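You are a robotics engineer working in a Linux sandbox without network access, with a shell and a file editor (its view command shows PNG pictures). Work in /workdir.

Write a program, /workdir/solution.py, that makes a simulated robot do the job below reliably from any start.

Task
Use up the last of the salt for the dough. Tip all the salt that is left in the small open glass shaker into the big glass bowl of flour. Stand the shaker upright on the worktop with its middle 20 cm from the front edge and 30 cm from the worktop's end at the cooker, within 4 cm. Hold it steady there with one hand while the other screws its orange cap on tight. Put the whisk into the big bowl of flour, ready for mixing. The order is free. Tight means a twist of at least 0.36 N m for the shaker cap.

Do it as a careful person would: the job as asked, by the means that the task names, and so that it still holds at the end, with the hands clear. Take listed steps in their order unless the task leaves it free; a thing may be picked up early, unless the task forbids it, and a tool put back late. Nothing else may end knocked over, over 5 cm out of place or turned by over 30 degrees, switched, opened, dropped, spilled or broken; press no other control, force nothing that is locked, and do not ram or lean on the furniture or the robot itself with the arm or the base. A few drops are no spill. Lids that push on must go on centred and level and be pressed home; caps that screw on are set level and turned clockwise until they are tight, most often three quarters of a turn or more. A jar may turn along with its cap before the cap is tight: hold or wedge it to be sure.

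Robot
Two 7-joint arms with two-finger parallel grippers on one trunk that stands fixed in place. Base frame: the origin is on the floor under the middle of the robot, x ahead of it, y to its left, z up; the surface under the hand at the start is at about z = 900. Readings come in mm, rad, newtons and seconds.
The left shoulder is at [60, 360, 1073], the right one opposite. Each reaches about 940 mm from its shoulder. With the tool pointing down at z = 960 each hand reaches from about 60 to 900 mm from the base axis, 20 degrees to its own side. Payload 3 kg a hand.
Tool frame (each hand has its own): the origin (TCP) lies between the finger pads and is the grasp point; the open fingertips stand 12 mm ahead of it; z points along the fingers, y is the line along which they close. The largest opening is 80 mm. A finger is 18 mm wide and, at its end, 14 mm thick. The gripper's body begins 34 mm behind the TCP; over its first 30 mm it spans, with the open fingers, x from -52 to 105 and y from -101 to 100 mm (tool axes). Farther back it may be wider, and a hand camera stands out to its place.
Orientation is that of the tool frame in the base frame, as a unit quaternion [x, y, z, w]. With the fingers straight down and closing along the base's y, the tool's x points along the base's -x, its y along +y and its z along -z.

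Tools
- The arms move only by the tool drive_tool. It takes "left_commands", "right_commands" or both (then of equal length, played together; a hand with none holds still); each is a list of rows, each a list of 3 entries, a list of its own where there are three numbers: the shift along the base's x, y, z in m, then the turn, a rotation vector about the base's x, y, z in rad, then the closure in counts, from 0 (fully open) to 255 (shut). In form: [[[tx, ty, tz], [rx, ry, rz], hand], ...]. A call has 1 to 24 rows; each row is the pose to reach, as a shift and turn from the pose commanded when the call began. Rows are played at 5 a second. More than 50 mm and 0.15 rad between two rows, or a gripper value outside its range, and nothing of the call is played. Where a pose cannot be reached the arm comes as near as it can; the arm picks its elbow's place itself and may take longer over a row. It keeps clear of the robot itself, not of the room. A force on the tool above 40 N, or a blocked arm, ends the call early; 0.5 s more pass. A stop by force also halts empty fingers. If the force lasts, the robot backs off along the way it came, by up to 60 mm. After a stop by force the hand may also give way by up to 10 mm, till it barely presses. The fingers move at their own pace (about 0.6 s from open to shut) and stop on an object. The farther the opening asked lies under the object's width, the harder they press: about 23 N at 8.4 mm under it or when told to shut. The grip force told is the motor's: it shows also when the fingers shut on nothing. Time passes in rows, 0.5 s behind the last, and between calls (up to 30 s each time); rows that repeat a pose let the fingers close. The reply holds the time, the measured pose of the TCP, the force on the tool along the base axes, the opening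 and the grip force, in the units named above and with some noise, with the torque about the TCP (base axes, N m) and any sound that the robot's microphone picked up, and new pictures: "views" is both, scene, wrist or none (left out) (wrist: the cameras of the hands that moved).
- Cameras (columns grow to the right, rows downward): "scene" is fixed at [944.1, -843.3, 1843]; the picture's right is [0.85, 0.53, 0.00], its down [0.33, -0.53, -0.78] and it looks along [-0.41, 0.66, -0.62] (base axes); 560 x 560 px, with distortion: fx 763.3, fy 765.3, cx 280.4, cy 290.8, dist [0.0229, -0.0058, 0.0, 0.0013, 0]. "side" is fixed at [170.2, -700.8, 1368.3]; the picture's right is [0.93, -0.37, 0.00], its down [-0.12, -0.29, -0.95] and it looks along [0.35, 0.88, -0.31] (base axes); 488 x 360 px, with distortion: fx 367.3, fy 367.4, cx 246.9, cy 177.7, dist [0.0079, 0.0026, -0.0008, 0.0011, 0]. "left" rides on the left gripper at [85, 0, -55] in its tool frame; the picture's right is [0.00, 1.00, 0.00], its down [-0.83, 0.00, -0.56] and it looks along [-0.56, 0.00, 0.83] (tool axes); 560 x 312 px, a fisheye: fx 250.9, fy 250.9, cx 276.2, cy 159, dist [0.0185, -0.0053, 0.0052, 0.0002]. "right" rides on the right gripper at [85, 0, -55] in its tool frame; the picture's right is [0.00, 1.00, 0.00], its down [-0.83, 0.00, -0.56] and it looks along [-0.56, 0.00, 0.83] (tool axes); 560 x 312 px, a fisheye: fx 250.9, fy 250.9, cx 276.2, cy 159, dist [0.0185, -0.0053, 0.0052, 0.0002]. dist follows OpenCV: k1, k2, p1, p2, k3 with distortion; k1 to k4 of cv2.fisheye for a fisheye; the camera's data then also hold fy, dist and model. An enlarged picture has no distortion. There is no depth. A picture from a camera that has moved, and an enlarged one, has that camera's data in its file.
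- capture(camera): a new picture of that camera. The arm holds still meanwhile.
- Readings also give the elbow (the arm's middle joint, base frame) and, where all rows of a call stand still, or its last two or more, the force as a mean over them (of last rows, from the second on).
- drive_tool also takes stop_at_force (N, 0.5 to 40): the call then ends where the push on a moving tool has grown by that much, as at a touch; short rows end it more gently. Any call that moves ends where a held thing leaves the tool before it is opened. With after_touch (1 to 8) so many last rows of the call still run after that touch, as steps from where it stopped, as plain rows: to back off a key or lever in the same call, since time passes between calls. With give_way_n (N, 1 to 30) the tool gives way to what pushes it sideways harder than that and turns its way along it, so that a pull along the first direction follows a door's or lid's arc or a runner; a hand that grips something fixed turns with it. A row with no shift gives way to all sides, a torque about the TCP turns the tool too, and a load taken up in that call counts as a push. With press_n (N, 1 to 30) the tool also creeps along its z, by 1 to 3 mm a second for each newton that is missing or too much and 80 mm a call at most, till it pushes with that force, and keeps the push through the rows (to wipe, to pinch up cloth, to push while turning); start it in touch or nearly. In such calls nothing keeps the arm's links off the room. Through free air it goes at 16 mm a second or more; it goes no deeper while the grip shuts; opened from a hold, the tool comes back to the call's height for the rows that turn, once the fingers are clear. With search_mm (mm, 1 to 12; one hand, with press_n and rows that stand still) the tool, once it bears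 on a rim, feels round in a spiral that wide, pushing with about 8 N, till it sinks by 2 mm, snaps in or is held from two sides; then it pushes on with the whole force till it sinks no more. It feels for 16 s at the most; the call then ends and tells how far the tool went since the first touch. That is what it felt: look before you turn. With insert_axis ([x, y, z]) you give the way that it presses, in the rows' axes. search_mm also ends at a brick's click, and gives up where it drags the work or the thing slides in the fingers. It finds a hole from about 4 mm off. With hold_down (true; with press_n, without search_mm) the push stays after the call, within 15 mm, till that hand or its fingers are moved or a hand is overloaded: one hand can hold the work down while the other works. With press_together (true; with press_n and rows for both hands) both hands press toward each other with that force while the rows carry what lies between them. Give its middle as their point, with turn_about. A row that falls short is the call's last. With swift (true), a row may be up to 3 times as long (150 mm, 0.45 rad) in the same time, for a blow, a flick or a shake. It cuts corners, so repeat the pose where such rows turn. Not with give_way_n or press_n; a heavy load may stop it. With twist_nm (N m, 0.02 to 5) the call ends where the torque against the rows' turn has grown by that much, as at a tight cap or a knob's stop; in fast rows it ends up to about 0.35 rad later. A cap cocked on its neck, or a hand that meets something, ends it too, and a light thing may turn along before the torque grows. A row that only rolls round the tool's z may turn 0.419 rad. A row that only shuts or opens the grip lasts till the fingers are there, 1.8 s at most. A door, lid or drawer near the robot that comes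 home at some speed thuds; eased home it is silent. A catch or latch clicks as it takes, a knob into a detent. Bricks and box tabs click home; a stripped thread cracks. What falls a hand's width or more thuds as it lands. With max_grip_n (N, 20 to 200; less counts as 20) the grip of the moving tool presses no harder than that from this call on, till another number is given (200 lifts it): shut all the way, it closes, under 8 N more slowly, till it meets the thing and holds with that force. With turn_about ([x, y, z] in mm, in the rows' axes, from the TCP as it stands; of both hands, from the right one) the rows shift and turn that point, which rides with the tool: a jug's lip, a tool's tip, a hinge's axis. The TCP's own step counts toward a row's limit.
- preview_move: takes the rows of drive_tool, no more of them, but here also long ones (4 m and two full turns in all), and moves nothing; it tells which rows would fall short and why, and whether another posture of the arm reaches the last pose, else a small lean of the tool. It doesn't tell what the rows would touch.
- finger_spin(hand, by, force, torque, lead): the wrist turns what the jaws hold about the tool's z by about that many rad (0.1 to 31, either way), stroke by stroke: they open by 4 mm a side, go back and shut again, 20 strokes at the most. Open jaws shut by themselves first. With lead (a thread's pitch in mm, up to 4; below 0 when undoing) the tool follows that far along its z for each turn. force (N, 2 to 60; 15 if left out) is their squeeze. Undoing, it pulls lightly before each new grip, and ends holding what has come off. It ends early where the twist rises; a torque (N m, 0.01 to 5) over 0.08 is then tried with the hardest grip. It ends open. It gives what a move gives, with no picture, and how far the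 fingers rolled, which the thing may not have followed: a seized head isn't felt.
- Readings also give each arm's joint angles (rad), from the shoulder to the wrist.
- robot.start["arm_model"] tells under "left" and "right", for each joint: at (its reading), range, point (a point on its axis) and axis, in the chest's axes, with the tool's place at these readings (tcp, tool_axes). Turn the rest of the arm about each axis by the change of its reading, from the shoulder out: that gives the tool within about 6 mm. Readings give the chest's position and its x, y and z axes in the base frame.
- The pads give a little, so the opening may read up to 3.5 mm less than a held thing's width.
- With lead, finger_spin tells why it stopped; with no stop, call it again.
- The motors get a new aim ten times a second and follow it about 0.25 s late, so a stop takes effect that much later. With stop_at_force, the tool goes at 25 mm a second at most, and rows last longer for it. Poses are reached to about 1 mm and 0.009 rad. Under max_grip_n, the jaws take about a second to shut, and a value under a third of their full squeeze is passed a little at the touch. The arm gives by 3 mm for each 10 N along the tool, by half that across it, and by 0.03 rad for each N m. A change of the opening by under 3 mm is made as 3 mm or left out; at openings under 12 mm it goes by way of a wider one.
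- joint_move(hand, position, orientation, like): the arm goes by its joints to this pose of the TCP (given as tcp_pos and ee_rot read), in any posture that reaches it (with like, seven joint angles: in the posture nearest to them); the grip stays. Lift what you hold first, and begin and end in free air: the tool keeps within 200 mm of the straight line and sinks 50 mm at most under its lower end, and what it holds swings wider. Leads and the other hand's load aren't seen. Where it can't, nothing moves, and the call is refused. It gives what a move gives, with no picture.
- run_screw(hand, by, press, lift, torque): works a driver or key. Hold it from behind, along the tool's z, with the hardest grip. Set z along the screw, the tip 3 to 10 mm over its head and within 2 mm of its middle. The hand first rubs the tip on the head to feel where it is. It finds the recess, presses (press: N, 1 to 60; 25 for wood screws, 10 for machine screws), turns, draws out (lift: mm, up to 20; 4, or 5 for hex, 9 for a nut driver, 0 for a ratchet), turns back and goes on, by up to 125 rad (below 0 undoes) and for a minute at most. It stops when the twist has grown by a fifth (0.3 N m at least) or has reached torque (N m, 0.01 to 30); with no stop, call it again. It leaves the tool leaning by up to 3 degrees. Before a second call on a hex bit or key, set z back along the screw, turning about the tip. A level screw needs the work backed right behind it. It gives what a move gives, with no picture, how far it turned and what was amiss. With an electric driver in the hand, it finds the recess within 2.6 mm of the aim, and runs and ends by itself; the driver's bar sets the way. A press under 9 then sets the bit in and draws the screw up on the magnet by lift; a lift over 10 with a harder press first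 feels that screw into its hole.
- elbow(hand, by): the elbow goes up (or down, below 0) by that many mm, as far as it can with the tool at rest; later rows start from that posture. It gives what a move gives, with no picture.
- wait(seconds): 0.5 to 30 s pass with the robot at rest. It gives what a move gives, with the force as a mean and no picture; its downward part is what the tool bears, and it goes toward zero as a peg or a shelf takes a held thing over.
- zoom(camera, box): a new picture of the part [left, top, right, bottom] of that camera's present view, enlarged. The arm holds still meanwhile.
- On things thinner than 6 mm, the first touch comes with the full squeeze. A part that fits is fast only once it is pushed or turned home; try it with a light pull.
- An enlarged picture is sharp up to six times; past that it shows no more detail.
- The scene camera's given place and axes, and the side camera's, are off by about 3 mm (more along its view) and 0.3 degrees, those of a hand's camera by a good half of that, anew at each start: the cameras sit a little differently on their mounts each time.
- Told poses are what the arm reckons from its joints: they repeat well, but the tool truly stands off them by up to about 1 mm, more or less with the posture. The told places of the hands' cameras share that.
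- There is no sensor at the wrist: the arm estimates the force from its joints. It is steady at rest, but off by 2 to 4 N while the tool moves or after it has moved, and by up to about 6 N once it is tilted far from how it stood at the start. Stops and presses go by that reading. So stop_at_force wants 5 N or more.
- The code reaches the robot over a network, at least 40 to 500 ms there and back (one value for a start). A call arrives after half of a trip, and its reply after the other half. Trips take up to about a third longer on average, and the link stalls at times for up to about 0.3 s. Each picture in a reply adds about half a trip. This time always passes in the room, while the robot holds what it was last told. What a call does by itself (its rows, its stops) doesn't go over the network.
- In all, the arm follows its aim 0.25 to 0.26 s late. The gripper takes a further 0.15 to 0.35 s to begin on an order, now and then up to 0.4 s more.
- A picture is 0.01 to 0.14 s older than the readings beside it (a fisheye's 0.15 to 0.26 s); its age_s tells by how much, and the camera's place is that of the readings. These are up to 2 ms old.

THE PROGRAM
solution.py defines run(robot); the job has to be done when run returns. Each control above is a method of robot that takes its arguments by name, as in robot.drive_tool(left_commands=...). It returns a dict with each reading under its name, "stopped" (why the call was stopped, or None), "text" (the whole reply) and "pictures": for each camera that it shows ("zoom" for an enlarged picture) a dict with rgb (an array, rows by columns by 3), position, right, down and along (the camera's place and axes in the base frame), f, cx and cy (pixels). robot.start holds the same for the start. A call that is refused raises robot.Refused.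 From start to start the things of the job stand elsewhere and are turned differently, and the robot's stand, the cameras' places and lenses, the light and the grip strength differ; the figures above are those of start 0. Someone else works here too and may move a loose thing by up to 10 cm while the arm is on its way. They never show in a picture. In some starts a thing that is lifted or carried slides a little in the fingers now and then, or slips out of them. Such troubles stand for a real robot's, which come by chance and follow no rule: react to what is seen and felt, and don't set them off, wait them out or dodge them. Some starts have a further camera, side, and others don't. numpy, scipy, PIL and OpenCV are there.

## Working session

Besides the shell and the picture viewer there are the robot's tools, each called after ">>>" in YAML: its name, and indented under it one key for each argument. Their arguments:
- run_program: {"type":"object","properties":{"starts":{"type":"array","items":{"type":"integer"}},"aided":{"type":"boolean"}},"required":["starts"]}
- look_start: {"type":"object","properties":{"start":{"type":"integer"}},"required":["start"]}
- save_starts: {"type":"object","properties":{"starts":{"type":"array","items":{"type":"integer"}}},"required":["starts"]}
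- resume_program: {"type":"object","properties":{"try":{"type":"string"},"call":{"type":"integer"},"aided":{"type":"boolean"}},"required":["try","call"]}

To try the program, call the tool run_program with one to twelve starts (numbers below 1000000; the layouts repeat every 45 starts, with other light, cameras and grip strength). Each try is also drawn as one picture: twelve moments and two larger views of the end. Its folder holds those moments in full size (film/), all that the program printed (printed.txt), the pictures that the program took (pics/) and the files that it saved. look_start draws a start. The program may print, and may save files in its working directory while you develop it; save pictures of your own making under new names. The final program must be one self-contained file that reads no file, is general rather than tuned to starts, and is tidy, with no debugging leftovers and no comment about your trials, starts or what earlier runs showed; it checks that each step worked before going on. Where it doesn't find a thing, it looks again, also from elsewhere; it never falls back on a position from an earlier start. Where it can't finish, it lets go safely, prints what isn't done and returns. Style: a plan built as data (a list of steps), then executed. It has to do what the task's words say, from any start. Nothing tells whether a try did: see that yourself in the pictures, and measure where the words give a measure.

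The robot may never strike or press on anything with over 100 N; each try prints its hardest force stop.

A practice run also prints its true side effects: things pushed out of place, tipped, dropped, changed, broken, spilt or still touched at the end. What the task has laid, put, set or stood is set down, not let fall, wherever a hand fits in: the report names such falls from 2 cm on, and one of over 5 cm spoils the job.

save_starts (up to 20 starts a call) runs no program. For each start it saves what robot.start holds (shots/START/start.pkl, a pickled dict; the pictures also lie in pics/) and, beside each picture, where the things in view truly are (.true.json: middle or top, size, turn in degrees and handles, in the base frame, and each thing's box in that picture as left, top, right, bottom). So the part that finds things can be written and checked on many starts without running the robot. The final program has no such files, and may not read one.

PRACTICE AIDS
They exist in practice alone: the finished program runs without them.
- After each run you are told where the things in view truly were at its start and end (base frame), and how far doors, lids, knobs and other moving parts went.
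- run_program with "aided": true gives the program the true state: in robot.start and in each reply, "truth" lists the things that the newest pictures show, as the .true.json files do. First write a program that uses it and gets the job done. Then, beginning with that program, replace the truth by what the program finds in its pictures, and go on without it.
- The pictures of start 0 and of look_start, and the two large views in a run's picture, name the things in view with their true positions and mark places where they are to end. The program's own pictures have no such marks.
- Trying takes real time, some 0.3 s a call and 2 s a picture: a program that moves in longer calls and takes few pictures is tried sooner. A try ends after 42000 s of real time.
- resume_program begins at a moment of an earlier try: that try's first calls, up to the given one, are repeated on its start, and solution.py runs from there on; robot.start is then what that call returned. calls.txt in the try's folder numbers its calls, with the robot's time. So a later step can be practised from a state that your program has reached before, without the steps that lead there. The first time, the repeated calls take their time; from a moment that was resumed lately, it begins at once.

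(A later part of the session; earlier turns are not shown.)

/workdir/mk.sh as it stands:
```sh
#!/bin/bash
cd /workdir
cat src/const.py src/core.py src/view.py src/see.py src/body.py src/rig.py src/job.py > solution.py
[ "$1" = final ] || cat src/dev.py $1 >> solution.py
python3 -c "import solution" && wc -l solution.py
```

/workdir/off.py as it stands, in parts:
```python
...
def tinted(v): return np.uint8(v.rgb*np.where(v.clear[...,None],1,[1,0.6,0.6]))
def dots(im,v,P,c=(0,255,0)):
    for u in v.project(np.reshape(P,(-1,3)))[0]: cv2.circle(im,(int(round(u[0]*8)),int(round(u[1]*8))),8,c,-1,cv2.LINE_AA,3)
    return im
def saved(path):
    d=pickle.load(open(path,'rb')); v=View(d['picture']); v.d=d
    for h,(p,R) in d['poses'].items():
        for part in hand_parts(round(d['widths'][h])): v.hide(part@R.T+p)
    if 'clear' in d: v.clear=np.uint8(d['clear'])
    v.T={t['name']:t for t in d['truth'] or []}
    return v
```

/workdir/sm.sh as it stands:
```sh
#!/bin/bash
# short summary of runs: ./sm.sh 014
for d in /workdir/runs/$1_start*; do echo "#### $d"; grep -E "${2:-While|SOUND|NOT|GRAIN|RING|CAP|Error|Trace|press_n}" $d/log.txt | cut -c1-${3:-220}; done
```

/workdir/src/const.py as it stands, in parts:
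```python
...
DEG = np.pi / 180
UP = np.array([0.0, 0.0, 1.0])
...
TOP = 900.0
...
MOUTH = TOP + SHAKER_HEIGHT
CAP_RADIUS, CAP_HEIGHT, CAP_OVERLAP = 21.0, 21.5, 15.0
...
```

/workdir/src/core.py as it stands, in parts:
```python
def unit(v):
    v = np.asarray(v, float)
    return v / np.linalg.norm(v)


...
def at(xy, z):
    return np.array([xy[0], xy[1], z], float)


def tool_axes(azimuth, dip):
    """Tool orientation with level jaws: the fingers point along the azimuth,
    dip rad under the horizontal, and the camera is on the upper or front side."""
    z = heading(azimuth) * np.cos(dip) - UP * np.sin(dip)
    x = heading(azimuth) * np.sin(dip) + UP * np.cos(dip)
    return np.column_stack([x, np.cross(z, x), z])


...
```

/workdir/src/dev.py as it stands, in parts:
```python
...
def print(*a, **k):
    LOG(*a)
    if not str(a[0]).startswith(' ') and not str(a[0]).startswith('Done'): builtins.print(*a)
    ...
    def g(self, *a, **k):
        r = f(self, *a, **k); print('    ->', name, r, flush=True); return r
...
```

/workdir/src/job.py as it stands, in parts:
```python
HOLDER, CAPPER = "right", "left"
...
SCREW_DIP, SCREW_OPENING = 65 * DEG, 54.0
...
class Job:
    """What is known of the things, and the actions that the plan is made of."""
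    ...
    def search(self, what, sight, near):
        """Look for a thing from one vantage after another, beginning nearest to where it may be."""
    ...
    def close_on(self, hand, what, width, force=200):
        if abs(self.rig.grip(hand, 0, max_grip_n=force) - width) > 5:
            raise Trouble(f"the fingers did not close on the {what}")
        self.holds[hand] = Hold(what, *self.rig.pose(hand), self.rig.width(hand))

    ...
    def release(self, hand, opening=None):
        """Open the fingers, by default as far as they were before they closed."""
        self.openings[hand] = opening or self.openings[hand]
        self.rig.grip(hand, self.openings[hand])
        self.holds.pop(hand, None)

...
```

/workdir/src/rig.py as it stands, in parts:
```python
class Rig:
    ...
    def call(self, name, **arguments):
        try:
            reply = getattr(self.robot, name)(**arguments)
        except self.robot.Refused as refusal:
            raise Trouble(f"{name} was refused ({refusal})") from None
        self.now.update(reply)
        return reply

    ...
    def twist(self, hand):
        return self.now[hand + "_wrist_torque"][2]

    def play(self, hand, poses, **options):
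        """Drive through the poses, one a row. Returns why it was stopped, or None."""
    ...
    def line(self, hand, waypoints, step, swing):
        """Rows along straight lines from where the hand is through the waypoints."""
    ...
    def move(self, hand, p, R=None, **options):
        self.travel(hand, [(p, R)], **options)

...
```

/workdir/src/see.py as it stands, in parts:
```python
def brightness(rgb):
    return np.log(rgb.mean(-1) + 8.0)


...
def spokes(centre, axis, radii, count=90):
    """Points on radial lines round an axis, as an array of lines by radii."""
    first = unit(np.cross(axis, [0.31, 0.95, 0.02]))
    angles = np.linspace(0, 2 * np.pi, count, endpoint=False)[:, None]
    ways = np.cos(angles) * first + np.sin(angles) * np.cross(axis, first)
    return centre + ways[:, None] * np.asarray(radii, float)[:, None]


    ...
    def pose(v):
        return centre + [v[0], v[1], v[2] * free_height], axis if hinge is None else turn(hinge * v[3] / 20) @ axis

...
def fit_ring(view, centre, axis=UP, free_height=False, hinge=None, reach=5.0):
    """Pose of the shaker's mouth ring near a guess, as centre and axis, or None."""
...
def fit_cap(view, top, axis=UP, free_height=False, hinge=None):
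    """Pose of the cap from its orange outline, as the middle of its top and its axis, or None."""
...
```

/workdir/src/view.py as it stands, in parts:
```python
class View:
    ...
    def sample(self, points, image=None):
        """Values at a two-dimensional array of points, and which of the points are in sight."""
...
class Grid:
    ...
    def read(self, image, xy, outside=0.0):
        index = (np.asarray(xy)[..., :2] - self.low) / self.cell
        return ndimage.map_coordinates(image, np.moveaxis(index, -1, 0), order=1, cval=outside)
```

```bash
cd /workdir; ./sm.sh 017 'While|SOUND|NOT|GRAIN|RING|CAP|Error|Trace|press_n|stroke True|MOUTH' 150
```

```text
#### /workdir/runs/017_start0
GRAIN before 12.541770935058594
RING 0 [0.7 0.8 0.1] 2.0
RING 0 [-0.3  0.4 -0.1] -0.3
RING 0 [0.3 0.2 0.6] -0.1
GRAIN after 9.030342102050781
CAP [-0.1  1.1  0. ] dz -0.1 tilt 0.0
CAP [-1.6 -1.1  2. ] dz -2.6 tilt -5.5
MOUTH [ 553.6 -164.7  998. ]
  [81] t149.8 drive_tool left n6 [553.6, -166.7, 1003.2] F[0.2, -1.5, 0.9] w41.4 press_n=8 STOP stopped in row 6 (left hand): it sank and bears again,
stroke True False 0.53
#### /workdir/runs/017_start1
GRAIN before 15.706062316894531
RING 0 [-3.4 -0.4  3.3] 1.6
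RING 0 [-0.1  0.4  0.2] -0.3
RING 0 [ 0.5 -0.   1.3] -0.9
GRAIN after 6.364345550537109
CAP [-0.5 -2.   0.1] dz -0.3 tilt 0.0
CAP [-1.   0.8 -0. ] dz -0.4 tilt 1.5
MOUTH [ 602.5 -162.7  998. ]
stroke True False 0.74
#### /workdir/runs/017_start3
GRAIN before 13.796806335449219
RING 0 [-2.2  0.7  2.7] 1.8
RING 0 [ 0.3  0.3 -0. ] 0.1
RING 0 [ 0.3 -0.4 -0.1] -0.4
GRAIN after 6.679534912109375
CAP [ 2.5  1.  -2.3] dz 3.2 tilt -0.0
CAP [0.7 0.4 0.6] dz -0.3 tilt 1.2
While trying to stand the shaker in its place and screw its cap on: the shaker's mouth is not seen from the capping hand.
CAP [ 3.3  1.2 -1.5] dz 2.8 tilt 0.0
CAP [ 0.3 -0.1  2.4] dz -2.1 tilt -0.5
While trying to stand the shaker in its place and screw its cap on: the shaker's mouth is not seen from the capping hand.
CAP [ 1.7  0.9 -2.2] dz 2.7 tilt 0.0
CAP [1.9 0.2 0.5] dz 0.4 tilt 2.1
While trying to stand the shaker in its place and screw its cap on: the shaker's mouth is not seen from the capping hand.
CAP [ 2.4  1.3 -2.1] dz 2.9 tilt 0.0
CAP [ 1.2 -0.3  0.6] dz -0.0 tilt 1.6
While trying to stand the shaker in its place and screw its cap on: the shaker's mouth is not seen from the capping hand.
CAP [ 3.1  1.2 -1.6] dz 2.8 tilt 0.0
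CAP [ 0.6 -0.1  0.1] dz 0.1 tilt 2.7
MOUTH [ 551.6 -145.1  998. ]
stroke True False 0.58
#### /workdir/runs/017_start4
GRAIN before 14.154911041259766
RING 0 [-2.6  1.7  1.7] 2.1
RING 0 [ 0.3 -0.1 -0. ] -0.3
RING 0 [ 0.  -0.8 -1.5] -0.3
GRAIN after 5.787372589111328
CAP [ 0.1 -0.3 -0.1] dz 0.2 tilt 0.0
CAP [0.  1.6 0.4] dz -0.3 tilt 1.8
MOUTH [ 606.9 -161.1  998. ]
stroke True False 0.77
#### /workdir/runs/017_start5
GRAIN before 13.512134552001953
RING 0 [-1.1  0.   1. ] 1.7
RING 0 [-0.  -0.2 -0.2] -0.3
RING 0 [ 0.2 -0.1  0.1] -0.3
GRAIN after 8.165836334228516
CAP [-1.8  1.5  0.9] dz -1.6 tilt 0.0
CAP [-0.3 -1.4 -0.3] dz 0.1 tilt 1.1
MOUTH [ 597.3 -215.3  998. ]
stroke True False 0.52
#### /workdir/runs/017_start6
While trying to tip the salt into the bowl: the right hand was stopped: stopped in row 11 (right hand): the held thing left the tool; the commanded po
GRAIN before 13.098716735839844
RING 0 [-3.1 -0.8  3.1] 2.0
RING 0 [ 0.3  0.2 -0.3] -0.5
RING 0 [-1.2  0.   2.6] -2.2
GRAIN after 5.282878875732422
CAP [ 0.2 -0.4 -0.2] dz 0.3 tilt -0.0
CAP [-0.  -0.6  0.1] dz -0.1 tilt 0.6
MOUTH [ 648.2 -146.1  998. ]
stroke True False 0.3
stroke True False 0.29
stroke True False 0.45
stroke True False 0.3
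stroke True False 0.51
```

View /workdir/runs/017_start0/film.png

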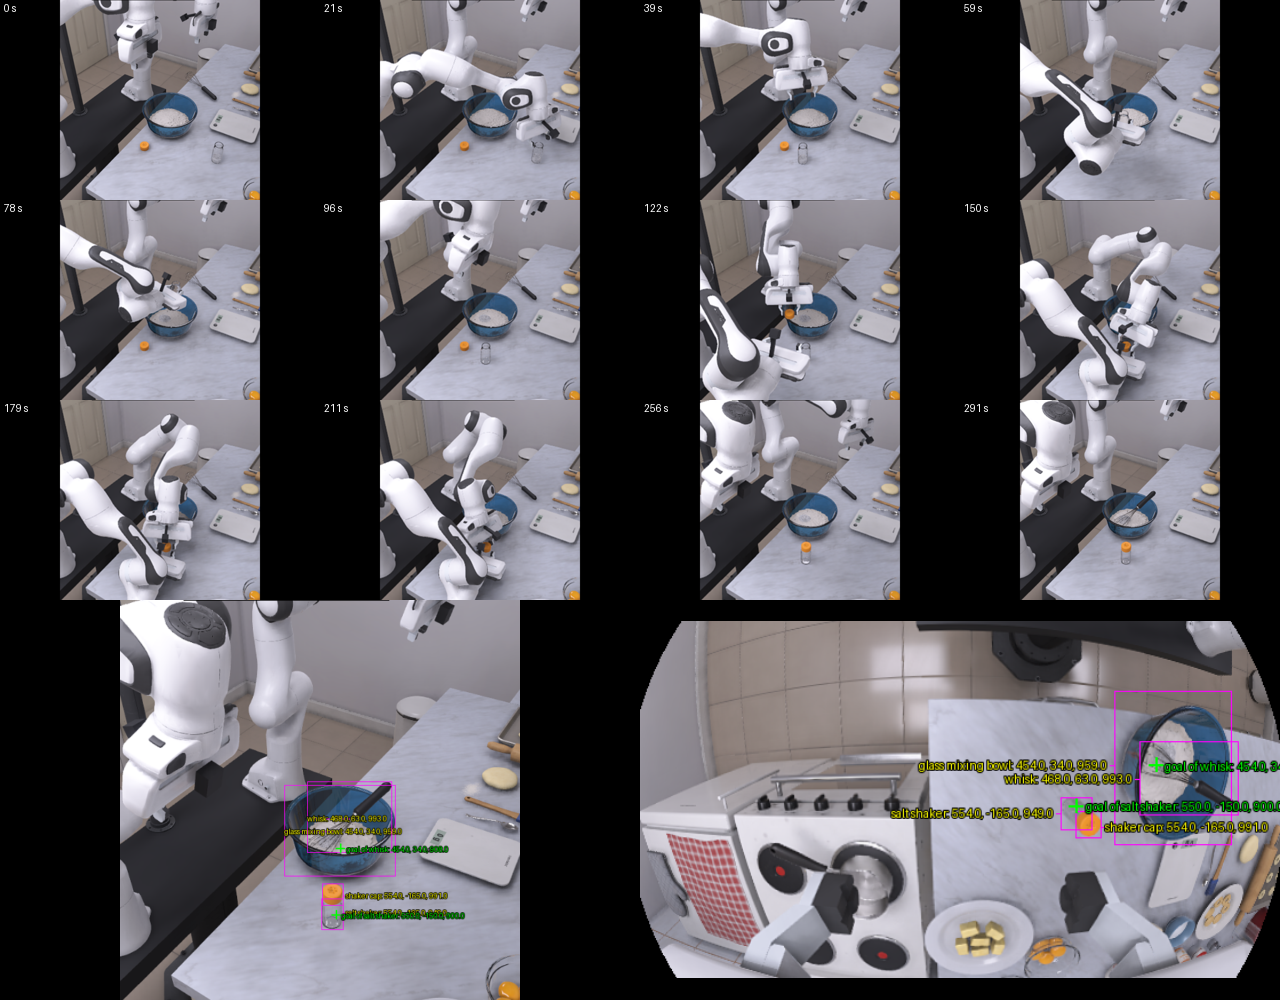

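```bash
cd /workdir && ./sm.sh 017 'stroke [TF]' 150 | tr '\n' ';' | sed 's/stroke //g; s/####/\n/g'; echo; grep -B8 -A3 'held thing' runs/017_start6/log.txt | cut -c1-200 | head -24; grep -B3 'mouth is not seen' runs/017_start3/log.txt | grep zoom
cat > t8.py <<'E'
exec(open('off.py').read())
import subprocess
ims=[]
for s in (0,1,3,4,5,6):
    L=open(f'runs/017_start{s}/log.txt').read().split('\n')
    for key in ('GRAIN before','GRAIN after'):
        i=[k for k,l in enumerate(L) if l.startswith(key)][0]
        n=[int(re.search(r'\[(\d+)\]',l).group(1)) for l in L[:i] if 'zoom' in l][-1]
        v=saved(f'runs/017_start{s}/v{n:03d}.pkl'); ims.append(np.uint8(v.rgb[130:430,130:430]))
Image.fromarray(np.vstack([np.hstack(ims[k:k+4]) for k in (0,4,8)])).save('/tmp/m.png')
E
python3 t8.py
```

```text
 /workdir/runs/017_start0;False False 0.05;False False 0.02;False False 0.04;False False 0.05;False False 0.0;False False 0.05;False False 0.1;False True -0.19;True False 0.53;
 /workdir/runs/017_start1;False False -0.0;False False -0.01;False False 0.15;False False 0.08;False False 0.05;False False 0.1;False False 0.15;False True -0.26;True False 0.74;
 /workdir/runs/017_start3;False False 0.05;False False 0.01;False False -0.09;False False 0.07;False False -0.17;False False 0.04;False False 0.1;False True -0.23;True False 0.58;
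 /workdir/runs/017_start4;False False 0.09;False False 0.07;False False 0.14;False False -0.12;False False 0.04;False False 0.06;False False 0.22;False True -0.21;True False 0.77;
 /workdir/runs/017_start5;False False 0.09;False False 0.03;False False 0.02;False False 0.01;False False 0.0;False False 0.04;False False 0.1;False True -0.04;True False 0.52;
 /workdir/runs/017_start6;False False -0.06;False False 0.05;False False 0.06;False False 0.08;False False 0.04;False False -0.1;False False 0.08;False True -0.18;True False 0.3;True False 0.29;True False 0.45;True False 0.3;True False 0.51;
  [21] t27.4 drive_tool right n4 [782.9, -100.8, 1030.0] F[-0.9, -0.9, -0.5] w80.1 
  [22] tNone zoom right
    -> sight_shaker Sighting(point=array([ 783.2, -102.7,  998. ]), azimuth=0.0)
  [23] t29.8 drive_tool right n3 [782.8, -101.0, 1030.0] F[-1.0, -0.9, -0.5] w70.0 
  [24] t33.1 drive_tool right n13 [782.9, -102.8, 974.7] F[-0.4, 0.3, 0.8] w70.0 stop_at_force=7
  [25] t34.9 drive_tool right n3 [782.8, -102.9, 974.7] F[-0.7, -0.6, 0.5] w42.0 
    -> carry [ 649.  -152.   974.7] [-44.3  70. ] room 43
  [26] t36.6 drive_tool right n4 [782.8, -102.7, 1015.4] F[-0.1, 0.3, -0.9] w42.0 
  [27] t39.4 drive_tool right n13 [670.7, -144.3, 1013.7] F[0.1, 0.7, -0.6] w0.3  STOP stopped in row 11 (right hand): the held thing left the tool; the commanded pose is now the measured one
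While trying to tip the salt into the bowl: the right hand was stopped: stopped in row 11 (right hand): the held thing left the tool; the commanded pose is now the measured one.
  [28] t40.8 drive_tool left n3 [479.3, 329.9, 1375.1] F[0.8, -0.6, 1.0] w80.1 
  [29] t42.8 drive_tool right n3 [670.8, -144.4, 1013.8] F[-0.6, 0.9, -0.3] w70.0 
  [30] t45.2 drive_tool right n8 [620.4, -96.9, 1210.6] F[-0.2, -0.1, -0.4] w70.0 
  [77] tNone zoom left
  [114] tNone zoom left
  [151] tNone zoom left
  [188] tNone zoom left
```

View /tmp/m.png

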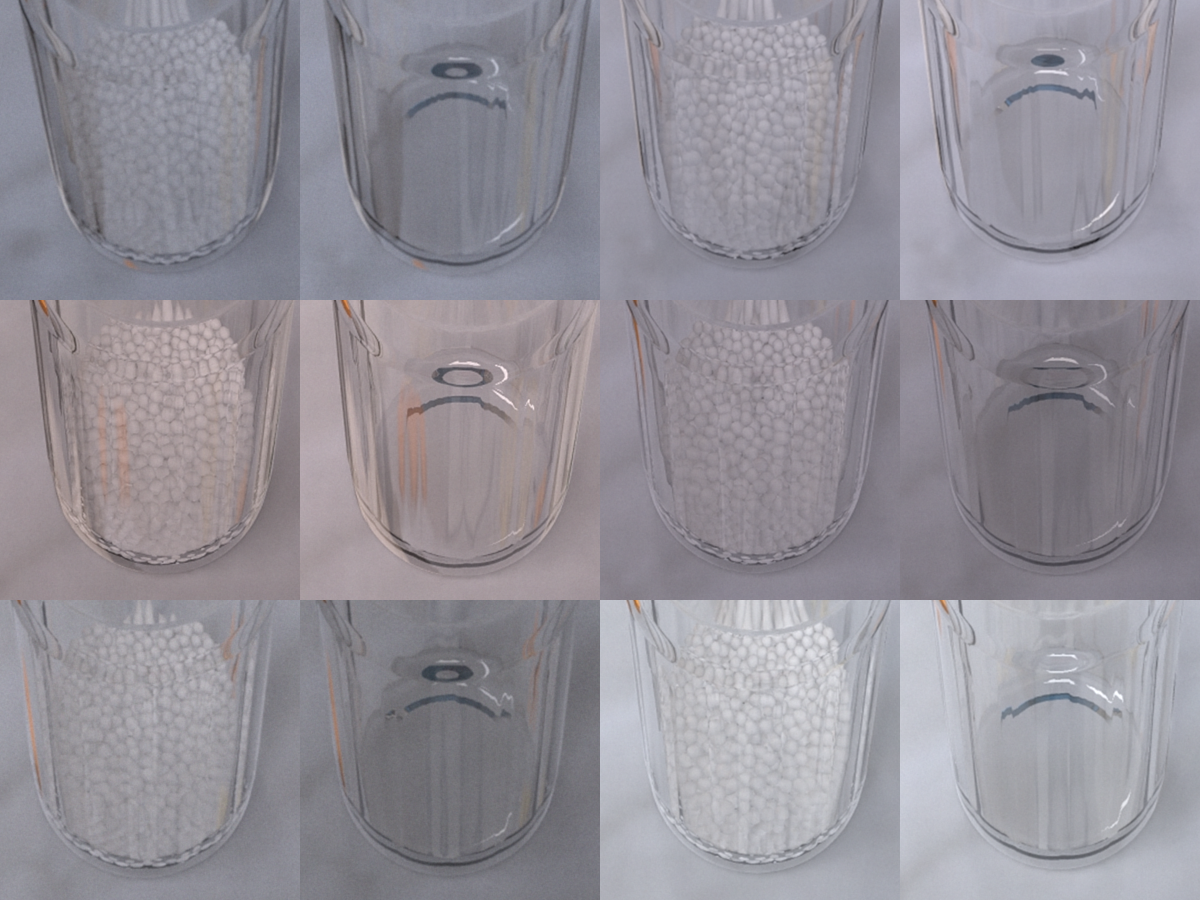

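```bash
cd /workdir && cat > t9.py <<'E'
exec(open('off.py').read())
def grain(view, foot, s1=0.5, s2=1.3, sx=0.7):
    ahead = unit(at(foot - view.position, 0)); side = np.cross(UP, ahead)
    along, across = np.mgrid[-16:12:0.2, -50:50:0.2]
    grey = brightness(view.sample(foot + UP * 8 + along[..., None] * ahead + across[..., None] * side)[0])
    specks = np.abs(ndimage.gaussian_filter(grey, (s1*5, sx*5)) - ndimage.gaussian_filter(grey, (s2*5, sx*5)))
    return np.median(specks[np.abs(across) < 11])*1000, np.median(specks[(np.abs(across) > 27)&(np.abs(across) < 33)])*1000
D=[]
for d in sorted(glob.glob('runs/01[5-9]_start*')+glob.glob('runs/02*_start*')):
    L=open(f'{d}/log.txt').read().split('\n')
    for i,l in enumerate(L):
        if l.startswith('GRAIN'):
            n=[int(re.search(r'\[(\d+)\]',x).group(1)) for x in L[:i] if 'zoom' in x][-1]
            c=[x for x in L[:i] if 'sight_shaker Sig' in x][-1]; c=np.array(eval(re.search(r'array\((\[.*?\])',c).group(1)))
            if os.path.exists(f'{d}/v{n:03d}.pkl'): D.append((d,l.split()[1],saved(f'{d}/v{n:03d}.pkl'),at(c,TOP)))
for P in ((0.5,1.3,0.7),(0.8,1.6,0.8),(0.6,1.0,0.6),(0.4,0.8,0.5)):
    print(P)
    for k in ('before','after'):
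        print(k,' '.join('%.1f/%.1f'%grain(v,c,*P) for d,kk,v,c in D if kk==k))
ims=[]
for n in (77,114,151,188):
    v=saved(f'runs/017_start3/v{n:03d}.pkl'); im=tinted(v); c=at(v.T['salt shaker']['centre'],MOUTH); dots(im,v,spokes(c,UP,[16.5],30)); ims.append(cv2.resize(im,(400,400))); print(c,fit_ring(v,c))
Image.fromarray(np.hstack(ims)).save('/tmp/m.png')
E
python3 t9.py; grep -E 'sight_shaker|choose shaker|-> carry' runs/017_start3/log.txt | cut -c1-120| sed -n 8,16p;  grep -n -E 'screw_cap|stroke' -A1 runs/017_start6/log.txt | head -5 | cut -c1-150; grep -n '' runs/017_start6/calls.txt | sed -n 100,116p | cut -c1-150
```

```text
(0.5, 1.3, 0.7)
before 5.9/1.7 7.5/1.4 8.3/1.0 8.3/1.1 6.1/1.6 7.0/1.4 8.0/1.1 5.7/1.8 6.9/1.5 6.6/1.3 5.8/1.4 5.8/1.5 6.2/1.2
after 1.9/1.4 1.4/1.2 1.6/1.0 1.9/1.4 1.6/1.1 1.9/1.6 1.5/1.2 1.7/1.1 1.6/1.4 2.1/1.8 1.5/1.1
(0.8, 1.6, 0.8)
before 3.5/1.6 4.7/1.5 4.2/1.0 4.6/1.1 3.7/1.5 4.2/1.5 4.3/1.1 3.4/1.8 3.9/1.5 3.8/1.2 3.2/1.3 3.3/1.6 3.7/1.2
after 1.9/1.3 1.4/1.2 1.7/1.1 1.8/1.3 1.7/1.1 1.8/1.5 1.6/1.3 1.7/1.1 1.6/1.4 1.8/1.5 1.6/1.2
(0.6, 1.0, 0.6)
before 3.7/0.9 4.5/0.7 5.2/0.6 5.2/0.5 3.8/0.9 4.3/0.7 5.1/0.6 3.6/1.0 4.3/0.8 4.1/0.7 3.7/0.8 3.7/0.8 3.9/0.6
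after 1.0/0.8 0.7/0.6 0.8/0.5 1.0/0.8 0.8/0.6 1.0/0.9 0.8/0.6 0.9/0.6 0.9/0.8 1.2/1.0 0.7/0.5
(0.4, 0.8, 0.5)
before 5.4/1.2 6.2/0.7 8.0/0.6 7.5/0.6 5.3/1.2 6.0/0.8 7.8/0.6 5.0/1.2 6.2/0.8 6.2/0.9 5.6/0.8 5.3/1.1 5.6/0.7
after 1.4/1.0 0.9/0.7 0.9/0.6 1.5/1.1 0.9/0.6 1.5/1.1 0.9/0.7 1.1/0.8 1.0/0.9 1.6/1.3 0.8/0.6
[ 550. -148.  998.] None
[ 550. -147.  998.] None
[ 550. -147.  998.] None
[ 551. -147.  998.] None
    -> sight_shaker Sighting(point=array([ 550.6, -148.2,  998. ]), azimuth=0.0)
    -> choose shaker right [ 550.6 -148.2  957. ] [100.   4.] [-0.2  0.2 -0.2  1.8  1.3  2.1  1. ] room 89
    -> sight_shaker Sighting(point=array([ 550.4, -148.7,  998. ]), azimuth=0.0)
    -> carry [ 550.4 -148.7 1000. ] [-59.9  64.8] room 13
    -> choose shaker right [ 550.4 -148.7  957. ] [100.   4.] [-0.2  0.2 -0.2  1.8  1.3  2.1  1. ] room 90
    -> sight_shaker Sighting(point=array([ 550. , -148.1,  998. ]), azimuth=0.0)
    -> carry [ 550.  -148.1 1000.1] [-100.7   64.7] room 13
    -> choose shaker right [ 550.  -148.1  957. ] [100.   4.] [-0.2  0.2 -0.2  1.8  1.3  2.1  1. ] room 89
    -> sight_shaker Sighting(point=array([ 550.4, -147.5,  998. ]), azimuth=0.0)
182:== screw_cap
183:    -> stroke_range (np.float64(-0.22689280275926285), np.float64(-1.0646508437165412))
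184-  [120] t224.5 drive_tool left n7 [647.6, -145.9, 999.7] F[2.4, -1.8, 2.2] w53.5 
--
188:stroke False False -0.06
100:100 181.3 s drive_tool
101:101 184.3 s drive_tool
102:102 186.7 s drive_tool
103:103 187.0 s zoom
104:104 189.7 s drive_tool
105:105 193.3 s drive_tool
106:106 196.2 s joint_move
107:107 197.5 s drive_tool
108:108 199.7 s drive_tool
109:109 200.1 s zoom
110:110 201.8 s drive_tool
111:111 207.0 s drive_tool
112:112 208.9 s drive_tool
113:113 211.9 s drive_tool
114:114 212.1 s zoom
115:115 212.6 s zoom
116:116 214.9 s drive_tool
```

View /tmp/m.png

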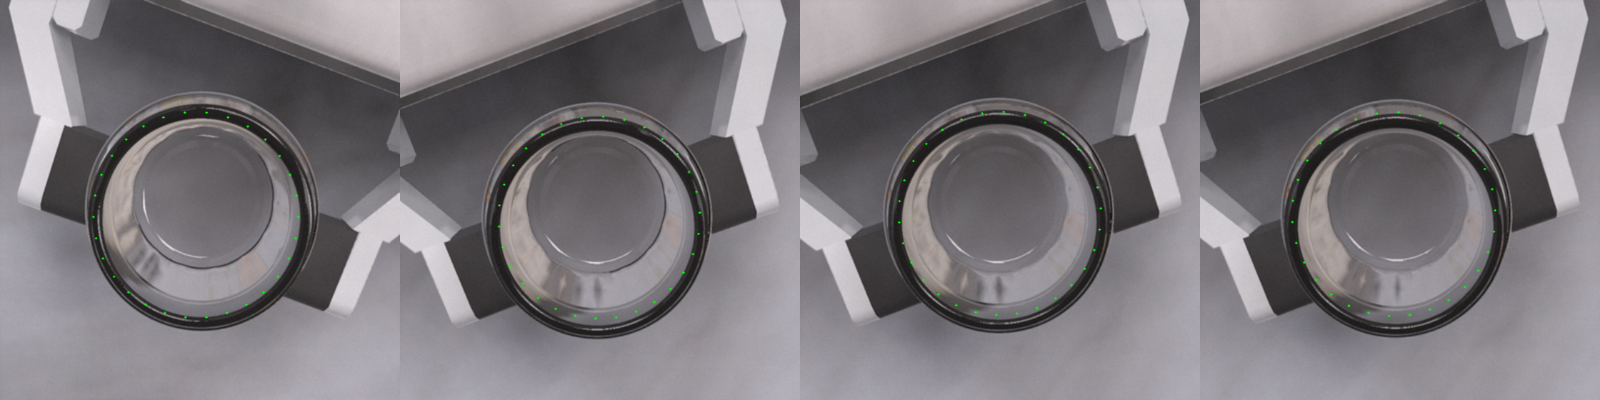

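```bash
cd /workdir && cat > t10.py <<'E'
exec(open('off.py').read())
def peeks(pat):
    for d in sorted(sum((glob.glob(p) for p in pat),[])):
        L=open(f'{d}/log.txt').read().split('\n')
        for i,l in enumerate(L):
            if l.startswith('== set_cap'):
                z=[int(re.search(r'\[(\d+)\]',x).group(1)) for x in L[i:i+14] if 'zoom left' in x]
                if len(z)>=2 and z[1]==z[0]+1 and os.path.exists(f'{d}/v{z[1]:03d}.pkl'):
                    yield d,saved(f'{d}/v{z[0]:03d}.pkl'),saved(f'{d}/v{z[1]:03d}.pkl')
def fit_mouth(view, centre):
    step = 0.1
    radius=15.7
    for reach in (6.0, 2.0, 1.2):
        radii = np.arange(radius - reach, radius + reach + 2, step)
        lines = spokes(centre, UP, radii)
        rgb, seen = view.sample(lines)
        grey = brightness(rgb)
        fall = -ndimage.gaussian_filter1d(grey, 2.5, axis=1, order=1)
        darkest = np.percentile(grey.min(1),50)
        behind = ndimage.uniform_filter1d(grey, 10, axis=1)[:, 12:]
        fall = fall[:, :-12] * (behind < darkest + 0.55)
        use = seen.all(1) & (fall.max(1) > 0.03)
        if use.sum()<40: return None
        points = lines[np.arange(len(lines)), fall.argmax(1)][use]
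        def misses(v): return np.linalg.norm(points[:, :2] - v[:2], axis=1) - v[2]
        v=np.r_[centre[:2],radius]
        for sc in (1.0,0.2): v = optimize.least_squares(misses, v, loss='cauchy', f_scale=sc).x
        centre, radius = at(v, centre[2]), v[2]
    return centre, radius, (np.abs(misses(v))<0.3).sum(), use.sum()
if __name__=='__main__':
  ims=[]
  for d,a,b in peeks(['runs/01[6-7]_start*']):
    b.clear[:]=1
    c=at(b.T['salt shaker']['centre'],MOUTH)
    f=fit_mouth(b,c+[1.5,-1.5,0]); g=fit_ring(b,c)
    print(d,f and (f[0]-c,round(f[1],2),f[2],f[3]),'old',g and g[0]-c, 'cam', (b.position-c).round())
    rgb=b.sample(spokes(f[0],UP,np.arange(10,25,0.1),300))[0]; ims.append(np.uint8(np.clip(rgb*1.4,0,255)))
  Image.fromarray(np.vstack([np.hstack(ims[:6]),np.hstack(ims[6:12])])).save('/tmp/m.png')
E
python3 t10.py
```

```text
runs/016_start0 (array([-0.25,  0.85,  0.  ]), np.float64(15.52), np.int64(90), np.int64(90)) old [-0.18  1.08  0.  ] cam [  0.  10. 139.]
runs/016_start2 (array([-0.02,  1.28,  0.  ]), np.float64(15.49), np.int64(83), np.int64(90)) old [-0.13  1.45  0.  ] cam [  2.  -3. 131.]
runs/017_start0 (array([-0.45,  1.03,  0.  ]), np.float64(15.5), np.int64(90), np.int64(90)) old [-0.4   1.27  0.  ] cam [  3.  10. 139.]
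runs/017_start1 (array([-0.49,  3.29,  0.  ]), np.float64(15.49), np.int64(90), np.int64(90)) old [-0.45  3.26  0.  ] cam [  3.  -5. 132.]
runs/017_start3 (array([-0.97, -0.08,  0.  ]), np.float64(15.95), np.int64(86), np.int64(90)) old None cam [  3.  -8. 131.]
runs/017_start3 (array([0.63, 1.58, 0.  ]), np.float64(16.0), np.int64(84), np.int64(90)) old None cam [  0.  -8. 132.]
runs/017_start3 (array([0.35, 1.29, 0.  ]), np.float64(15.95), np.int64(83), np.int64(90)) old None cam [ -0.  -6. 132.]
runs/017_start3 (array([0.01, 1.91, 0.  ]), np.float64(15.93), np.int64(83), np.int64(90)) old None cam [ -2.  -8. 131.]
runs/017_start3 (array([0.19, 1.77, 0.  ]), np.float64(15.94), np.int64(85), np.int64(90)) old [-0.38  1.9   0.  ] cam [ -1.  -7. 132.]
runs/017_start4 (array([-0.26, -2.19,  0.  ]), np.float64(15.63), np.int64(90), np.int64(90)) old [-0.13 -2.17  0.  ] cam [  3. -10. 132.]
runs/017_start5 (array([-0.75,  0.7 ,  0.  ]), np.float64(15.44), np.int64(90), np.int64(90)) old [-0.7   0.74  0.  ] cam [  4.  -6. 131.]
runs/017_start6 (array([ 1.09, -0.12,  0.  ]), np.float64(15.6), np.int64(90), np.int64(90)) old [ 1.19 -0.08  0.  ] cam [  5.  -8. 132.]
```

View /tmp/m.png

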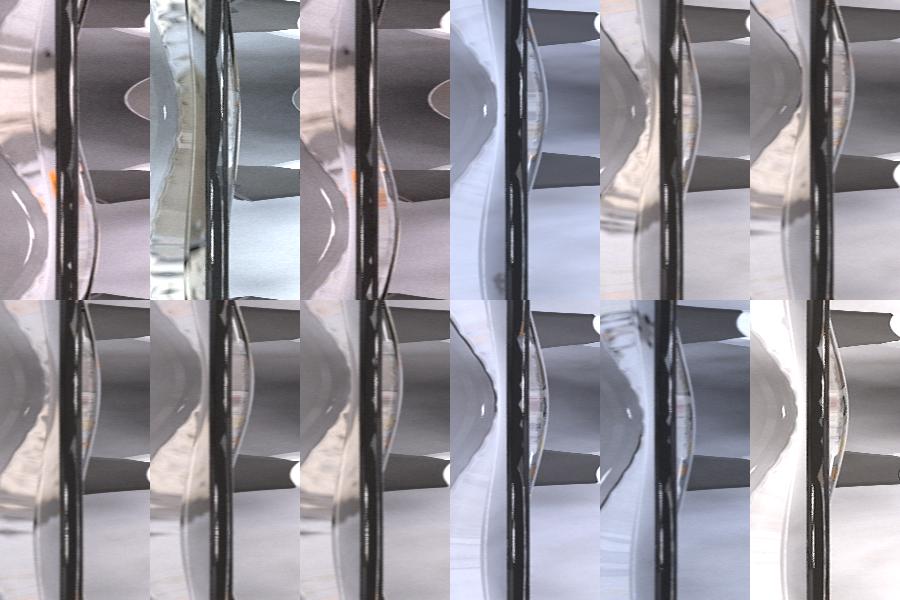

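```bash
cd /workdir && cat > t11.py <<'E'
exec(open('t10.py').read().split("if __name__")[0])
_fs=fit_solid; last={}
def fit_solid(view,points,*a):
    r=_fs(view,points,*a); last['p']=points; last['a']=r[2]; return r
ims=[]
for d,a,b in peeks(['runs/01[6-7]_start*']):
    p,R=a.d['poses']['left']; b.clear[:]=1
    true=np.array(a.T['shaker cap']['centre']); top=p+UP*4.7
    m=fit_mouth(b,at(b.T['salt shaker']['centre'],MOUTH))[0]
    rel=(np.array(b.T['salt shaker']['centre'])-true)[:2]
    f0=fit_cap(a,top,UP,True,None); n0=last['a'].sum()
    f=fit_cap(a,top,UP,True,R[:,1])
    fw=unit(at(R[:,2],0))[:2]; sd=np.array([-fw[1],fw[0]])
    def err(f): e=(m-(f[0]-f[1]*CAP_HEIGHT))[:2]-rel; return np.array([e@fw,e@sd])
    print(d[5:],'tilt %.1f'%np.degrees(np.cross(UP,f[1])@R[:,1]),a.T['shaker cap'].get('tilt'),'agree',last['a'].sum(),n0,len(last['a']),'err free',err(f),'err level',err(f0),'dz',round(f[0][2]-true[2]-10.75,1),round(f0[0][2]-true[2]-10.75,1))
    im=tinted(a); dots(im,a,last['p'][last['a']]); dots(im,a,last['p'][~last['a']],(255,0,0)); ims.append(im[160:540,90:470])
Image.fromarray(np.vstack([np.hstack([ims[k] for k in r]) for r in ((0,2,3),(5,9,10))])).save('/tmp/m.png')
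E
python3 t11.py
```

```text
016_start0 tilt 1.4 0 agree 85 85 85 err free [-0.01 -0.22] err level [ 0.04 -0.22] dz -0.2 0.0
016_start2 tilt 0.8 0 agree 81 81 81 err free [-0.61 -0.19] err level [-0.52 -0.18] dz -1.1 -1.1
017_start0 tilt -5.6 7 agree 83 74 83 err free [ 1.44 -0.02] err level [1.42 0.02] dz -0.6 -1.8
017_start1 tilt 1.0 0 agree 84 84 84 err free [-1.04 -0.32] err level [-0.94 -0.31] dz -0.5 -0.6
017_start3 tilt 1.0 0 agree 79 79 79 err free [-0.65  0.03] err level [-0.54  0.03] dz 2.4 2.4
017_start3 tilt -1.5 2 agree 81 81 81 err free [0.06 0.35] err level [-0.04  0.35] dz 2.5 2.5
017_start3 tilt 2.6 1 agree 77 77 77 err free [-0.33 -0.28] err level [-0.06 -0.3 ] dz 3.1 3.0
017_start3 tilt 1.2 0 agree 78 78 78 err free [-0.44 -0.81] err level [-0.32 -0.81] dz 2.9 2.8
017_start3 tilt 2.7 1 agree 78 78 78 err free [-0.52 -0.72] err level [-0.24 -0.72] dz 3.3 3.2
017_start4 tilt 1.6 0 agree 82 82 82 err free [ 0.2  -0.28] err level [ 0.37 -0.28] dz 0.5 0.4
017_start5 tilt 1.3 0 agree 85 85 85 err free [-0.06 -0.58] err level [ 0.08 -0.58] dz -2.0 -2.1
017_start6 tilt 1.0 1 agree 81 81 81 err free [-0.52 -0.42] err level [-0.42 -0.41] dz 0.7 0.6
```

View /tmp/m.png

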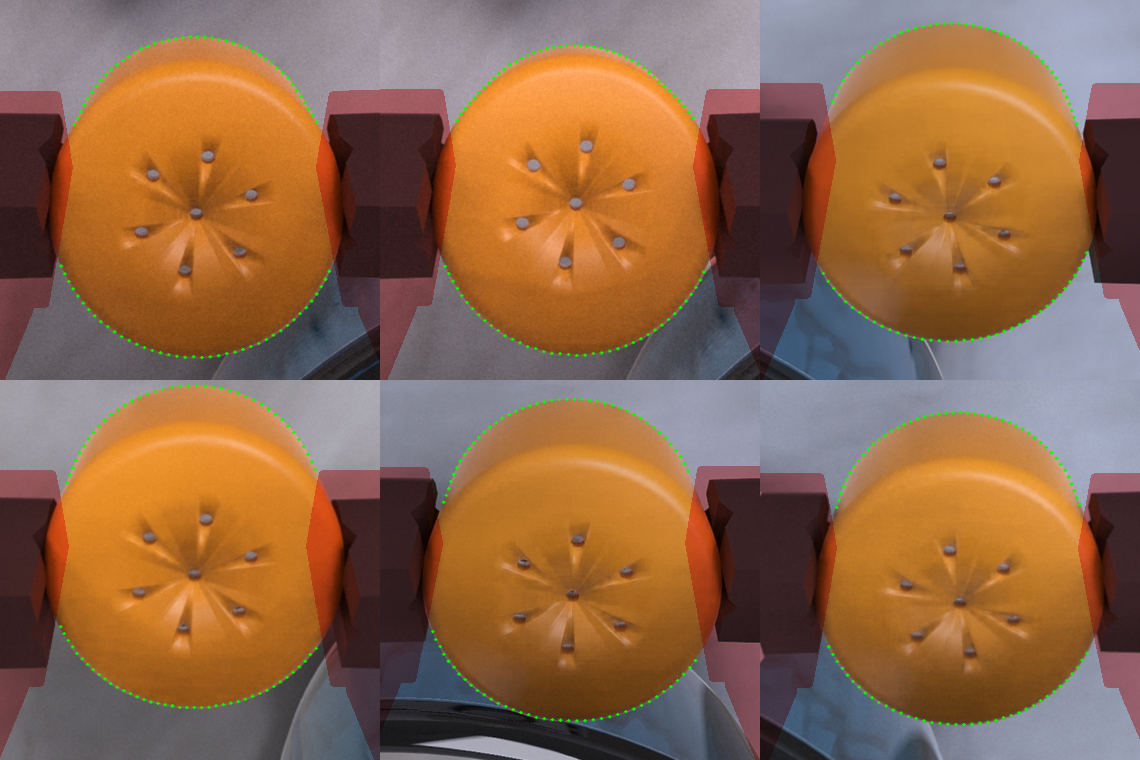

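```bash
cd /workdir && sed -n '/== take_cap/,/== screw_cap/p' runs/017_start0/log.txt | cut -c1-130 | tail -36; grep -E 'twist_nm.*STOP' -A22 runs/017_start6/log.txt | cut -c1-110 | head -16; sed -n '/twist_nm/p' runs/017_start6/log.txt | cut -c1-40 | tail -2; sed -n 146,156p runs/017_start6/calls.txt
```

```text
  [61] tNone zoom left
    -> sight_cap Sighting(point=array([ 430.4, -151.3,  921.5]), azimuth=0.0)
  [62] t107.8 drive_tool left n3 [430.4, -151.7, 962.0] F[-0.9, 1.3, 0.4] w58.0 
  [63] t110.5 drive_tool left n10 [430.4, -151.7, 917.6] F[-1.0, 1.8, 1.6] w58.0 stop_at_force=7
  [64] t112.6 drive_tool left n3 [430.4, -151.6, 917.6] F[-0.9, 1.9, 1.6] w41.4 
  [65] tNone zoom left
        TRUE shaker cap ([431.0, -151.0, 911.0], 0, -90.0)
CAP [-0.1  1.1  0. ] dz -0.1 tilt 0.0
  [66] t115.2 drive_tool left n9 [430.0, -151.2, 1088.5] F[-1.1, 1.2, 0.9] w41.4 
  [67] t118.7 drive_tool left n14 [436.8, -110.8, 1087.5] F[0.0, -0.1, -0.2] w41.4 
== hold_shaker
    -> choose shaker right [ 554.1 -165.8  957. ] [100.   4.] [-0.2  0.2 -0.2  1.8  1.3  2.1  1. ] room 72
  [68] t121.2 joint_move right n0 [588.9, -362.3, 1209.6] F[-3.3, 2.9, -1.7] w80.0 
  [69] t122.5 drive_tool right n3 [588.9, -362.3, 1209.7] F[-3.1, 3.0, -1.9] w80.0 
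  [70] t124.5 drive_tool right n7 [566.9, -239.4, 1057.5] F[-2.0, 2.4, -2.4] w80.0 
  [71] tNone zoom right
        TRUE shaker cap ([436.0, -111.0, 1079.0], 6, 174.0)
    -> sight_shaker Sighting(point=array([ 554.2, -165.2,  998. ]), azimuth=0.0)
  [72] t126.2 drive_tool right n4 [567.4, -239.0, 981.9] F[-3.5, 3.4, -1.9] w80.0 
  [73] t131.0 drive_tool right n21 [554.6, -165.5, 957.2] F[-4.4, 2.5, -2.1] w80.0 stop_at_force=9
  [74] t133.1 drive_tool right n3 [554.6, -165.5, 957.2] F[-4.3, 2.6, -2.1] w42.3 
== set_cap
    -> carry [ 554.2 -165.2 1000.6] [-94.8  55.1] room 17
  [75] t138.5 drive_tool left n12 [558.6, -117.9, 1042.9] F[0.8, -0.8, 1.1] w41.4 
  [76] tNone zoom left
        TRUE salt shaker ([554.0, -166.0, 949.0], 0, 170.0)
        TRUE shaker cap ([559.0, -118.0, 1034.0], 7, 135.0)
CAP [-1.6 -1.1  2. ] dz -2.6 tilt -5.5
  [77] tNone zoom left
MOUTH [ 553.6 -164.7  998. ]
  [78] t141.0 drive_tool left n7 [553.4, -164.7, 1025.0] F[1.0, 0.4, 1.5] w41.4 
  [79] t142.0 drive_tool left n2 [553.5, -164.6, 1025.1] F[1.5, 0.5, 0.9] w41.4 
  [80] t144.1 drive_tool left n16 [554.3, -165.4, 1019.3] F[0.6, 0.6, 1.5] w41.4 stop_at_force=5 STOP stopped in row 7 (left hand)
  [81] t149.8 drive_tool left n6 [553.6, -166.7, 1003.2] F[0.2, -1.5, 0.9] w41.4 press_n=8 STOP stopped in row 6 (left hand): it s
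  [82] t151.3 drive_tool left n3 [553.6, -166.7, 1003.2] F[-0.3, -1.2, 0.5] w54.4 
== screw_cap
  [150] t297.2 drive_tool left n12 [648.5, -146.1, 1000.6] F[1.0, -0.2, 3.0] w41.6 twist_nm=0.55 STOP stopped 
  [151] t299.0 drive_tool left n3 [648.3, -146.4, 1000.6] F[2.4, -0.3, 2.3] w53.9 
stroke False True -0.18
  [152] t300.6 drive_tool left n4 [648.0, -146.4, 1000.2] F[2.4, -2.2, 2.3] w53.9 
  [153] t303.1 drive_tool left n3 [648.2, -146.1, 1000.3] F[2.0, -2.1, 2.2] w41.6 
  [154] t305.0 drive_tool left n5 [647.1, -146.4, 1000.3] F[-1.1, 1.1, 2.6] w41.6 
  [155] t306.8 drive_tool left n3 [647.6, -146.2, 999.5] F[0.1, -0.3, 1.8] w53.5 
stroke True False 0.3
  [156] t308.2 drive_tool left n3 [648.5, -147.1, 1000.2] F[2.0, 1.6, 4.0] w53.5 
  [157] t310.7 drive_tool left n3 [648.2, -146.3, 1000.4] F[2.9, 0.8, 3.6] w41.6 
  [158] t312.5 drive_tool left n5 [647.1, -146.6, 1000.7] F[-0.6, 2.7, 3.4] w41.6 
  [159] t314.3 drive_tool left n3 [648.1, -146.5, 999.4] F[1.7, -0.1, 2.4] w53.5 
stroke True False 0.29
  [160] t315.7 drive_tool left n3 [648.0, -146.2, 1000.4] F[1.7, -0.1, 1.4] w53.5 
  [161] t317.8 drive_tool left n3 [648.1, -146.1, 1000.6] F[1.4, 0.3, 1.6] w41.6 
  [162] t319.6 drive_tool left n5 [647.0, -146.2, 1000.2] F[-0.3, -0.5, 3.6] w41.6 
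  [146] t288.4 drive_tool left n12 [647.
  [150] t297.2 drive_tool left n12 [648.
146 288.4 s drive_tool
147 290.3 s drive_tool
148 292.5 s drive_tool
149 294.7 s drive_tool
150 297.2 s drive_tool
151 299.0 s drive_tool
152 300.6 s drive_tool
153 303.1 s drive_tool
154 305.0 s drive_tool
155 306.8 s drive_tool
156 308.2 s drive_tool
```

```bash
cd /workdir && cat > src/e6.py <<'E'

def run(robot):
    job = Job(robot); rig = job.rig
    p = at(rig.pose(CAPPER)[0], 1000); first = -13 * DEG
    def tr():
        T = {t['name']: t for t in rig.call('capture', camera='left')['truth']}
        return [(T[n]['yaw'], T[n]['centre']) if n in T else None for n in ('shaker cap', 'salt shaker')]
    job.openings[CAPPER] = SCREW_OPENING
    builtins.print(tr())
    for deg, force, tw in ((48, 25, .55), (9, 25, None), (9, 25, None), (15, 25, None), (15, 25, None), (15, 200, None), (22, 200, None)):
        rig.move(CAPPER, p, tool_axes(first, SCREW_DIP), step=10, swing=0.14)
        job.close_on(CAPPER, 'cap', 41.5, force)
        a = rig.twist(CAPPER), rig.twist(HOLDER)
        st = rig.play(CAPPER, rig.line(CAPPER, [(p, tool_axes(first - deg * DEG, SCREW_DIP))], 10, 0.08 if tw else 0.04), **({'twist_nm': tw} if tw else {}))
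        b = rig.twist(CAPPER), rig.twist(HOLDER); g = rig.now['left_gripper_force'], rig.now['right_gripper_force']
        t1 = tr(); az = np.degrees(np.arctan2(*rig.pose(CAPPER)[1][1::-1, 2]))
        job.release(CAPPER)
        c = rig.twist(CAPPER), rig.twist(HOLDER)
        builtins.print(deg, 'az %.1f' % az, g, 'closed', a, 'loaded', b, 'open', c, t1, tr())
E
./mk.sh src/e6.py
```

```text
1304 solution.py
```

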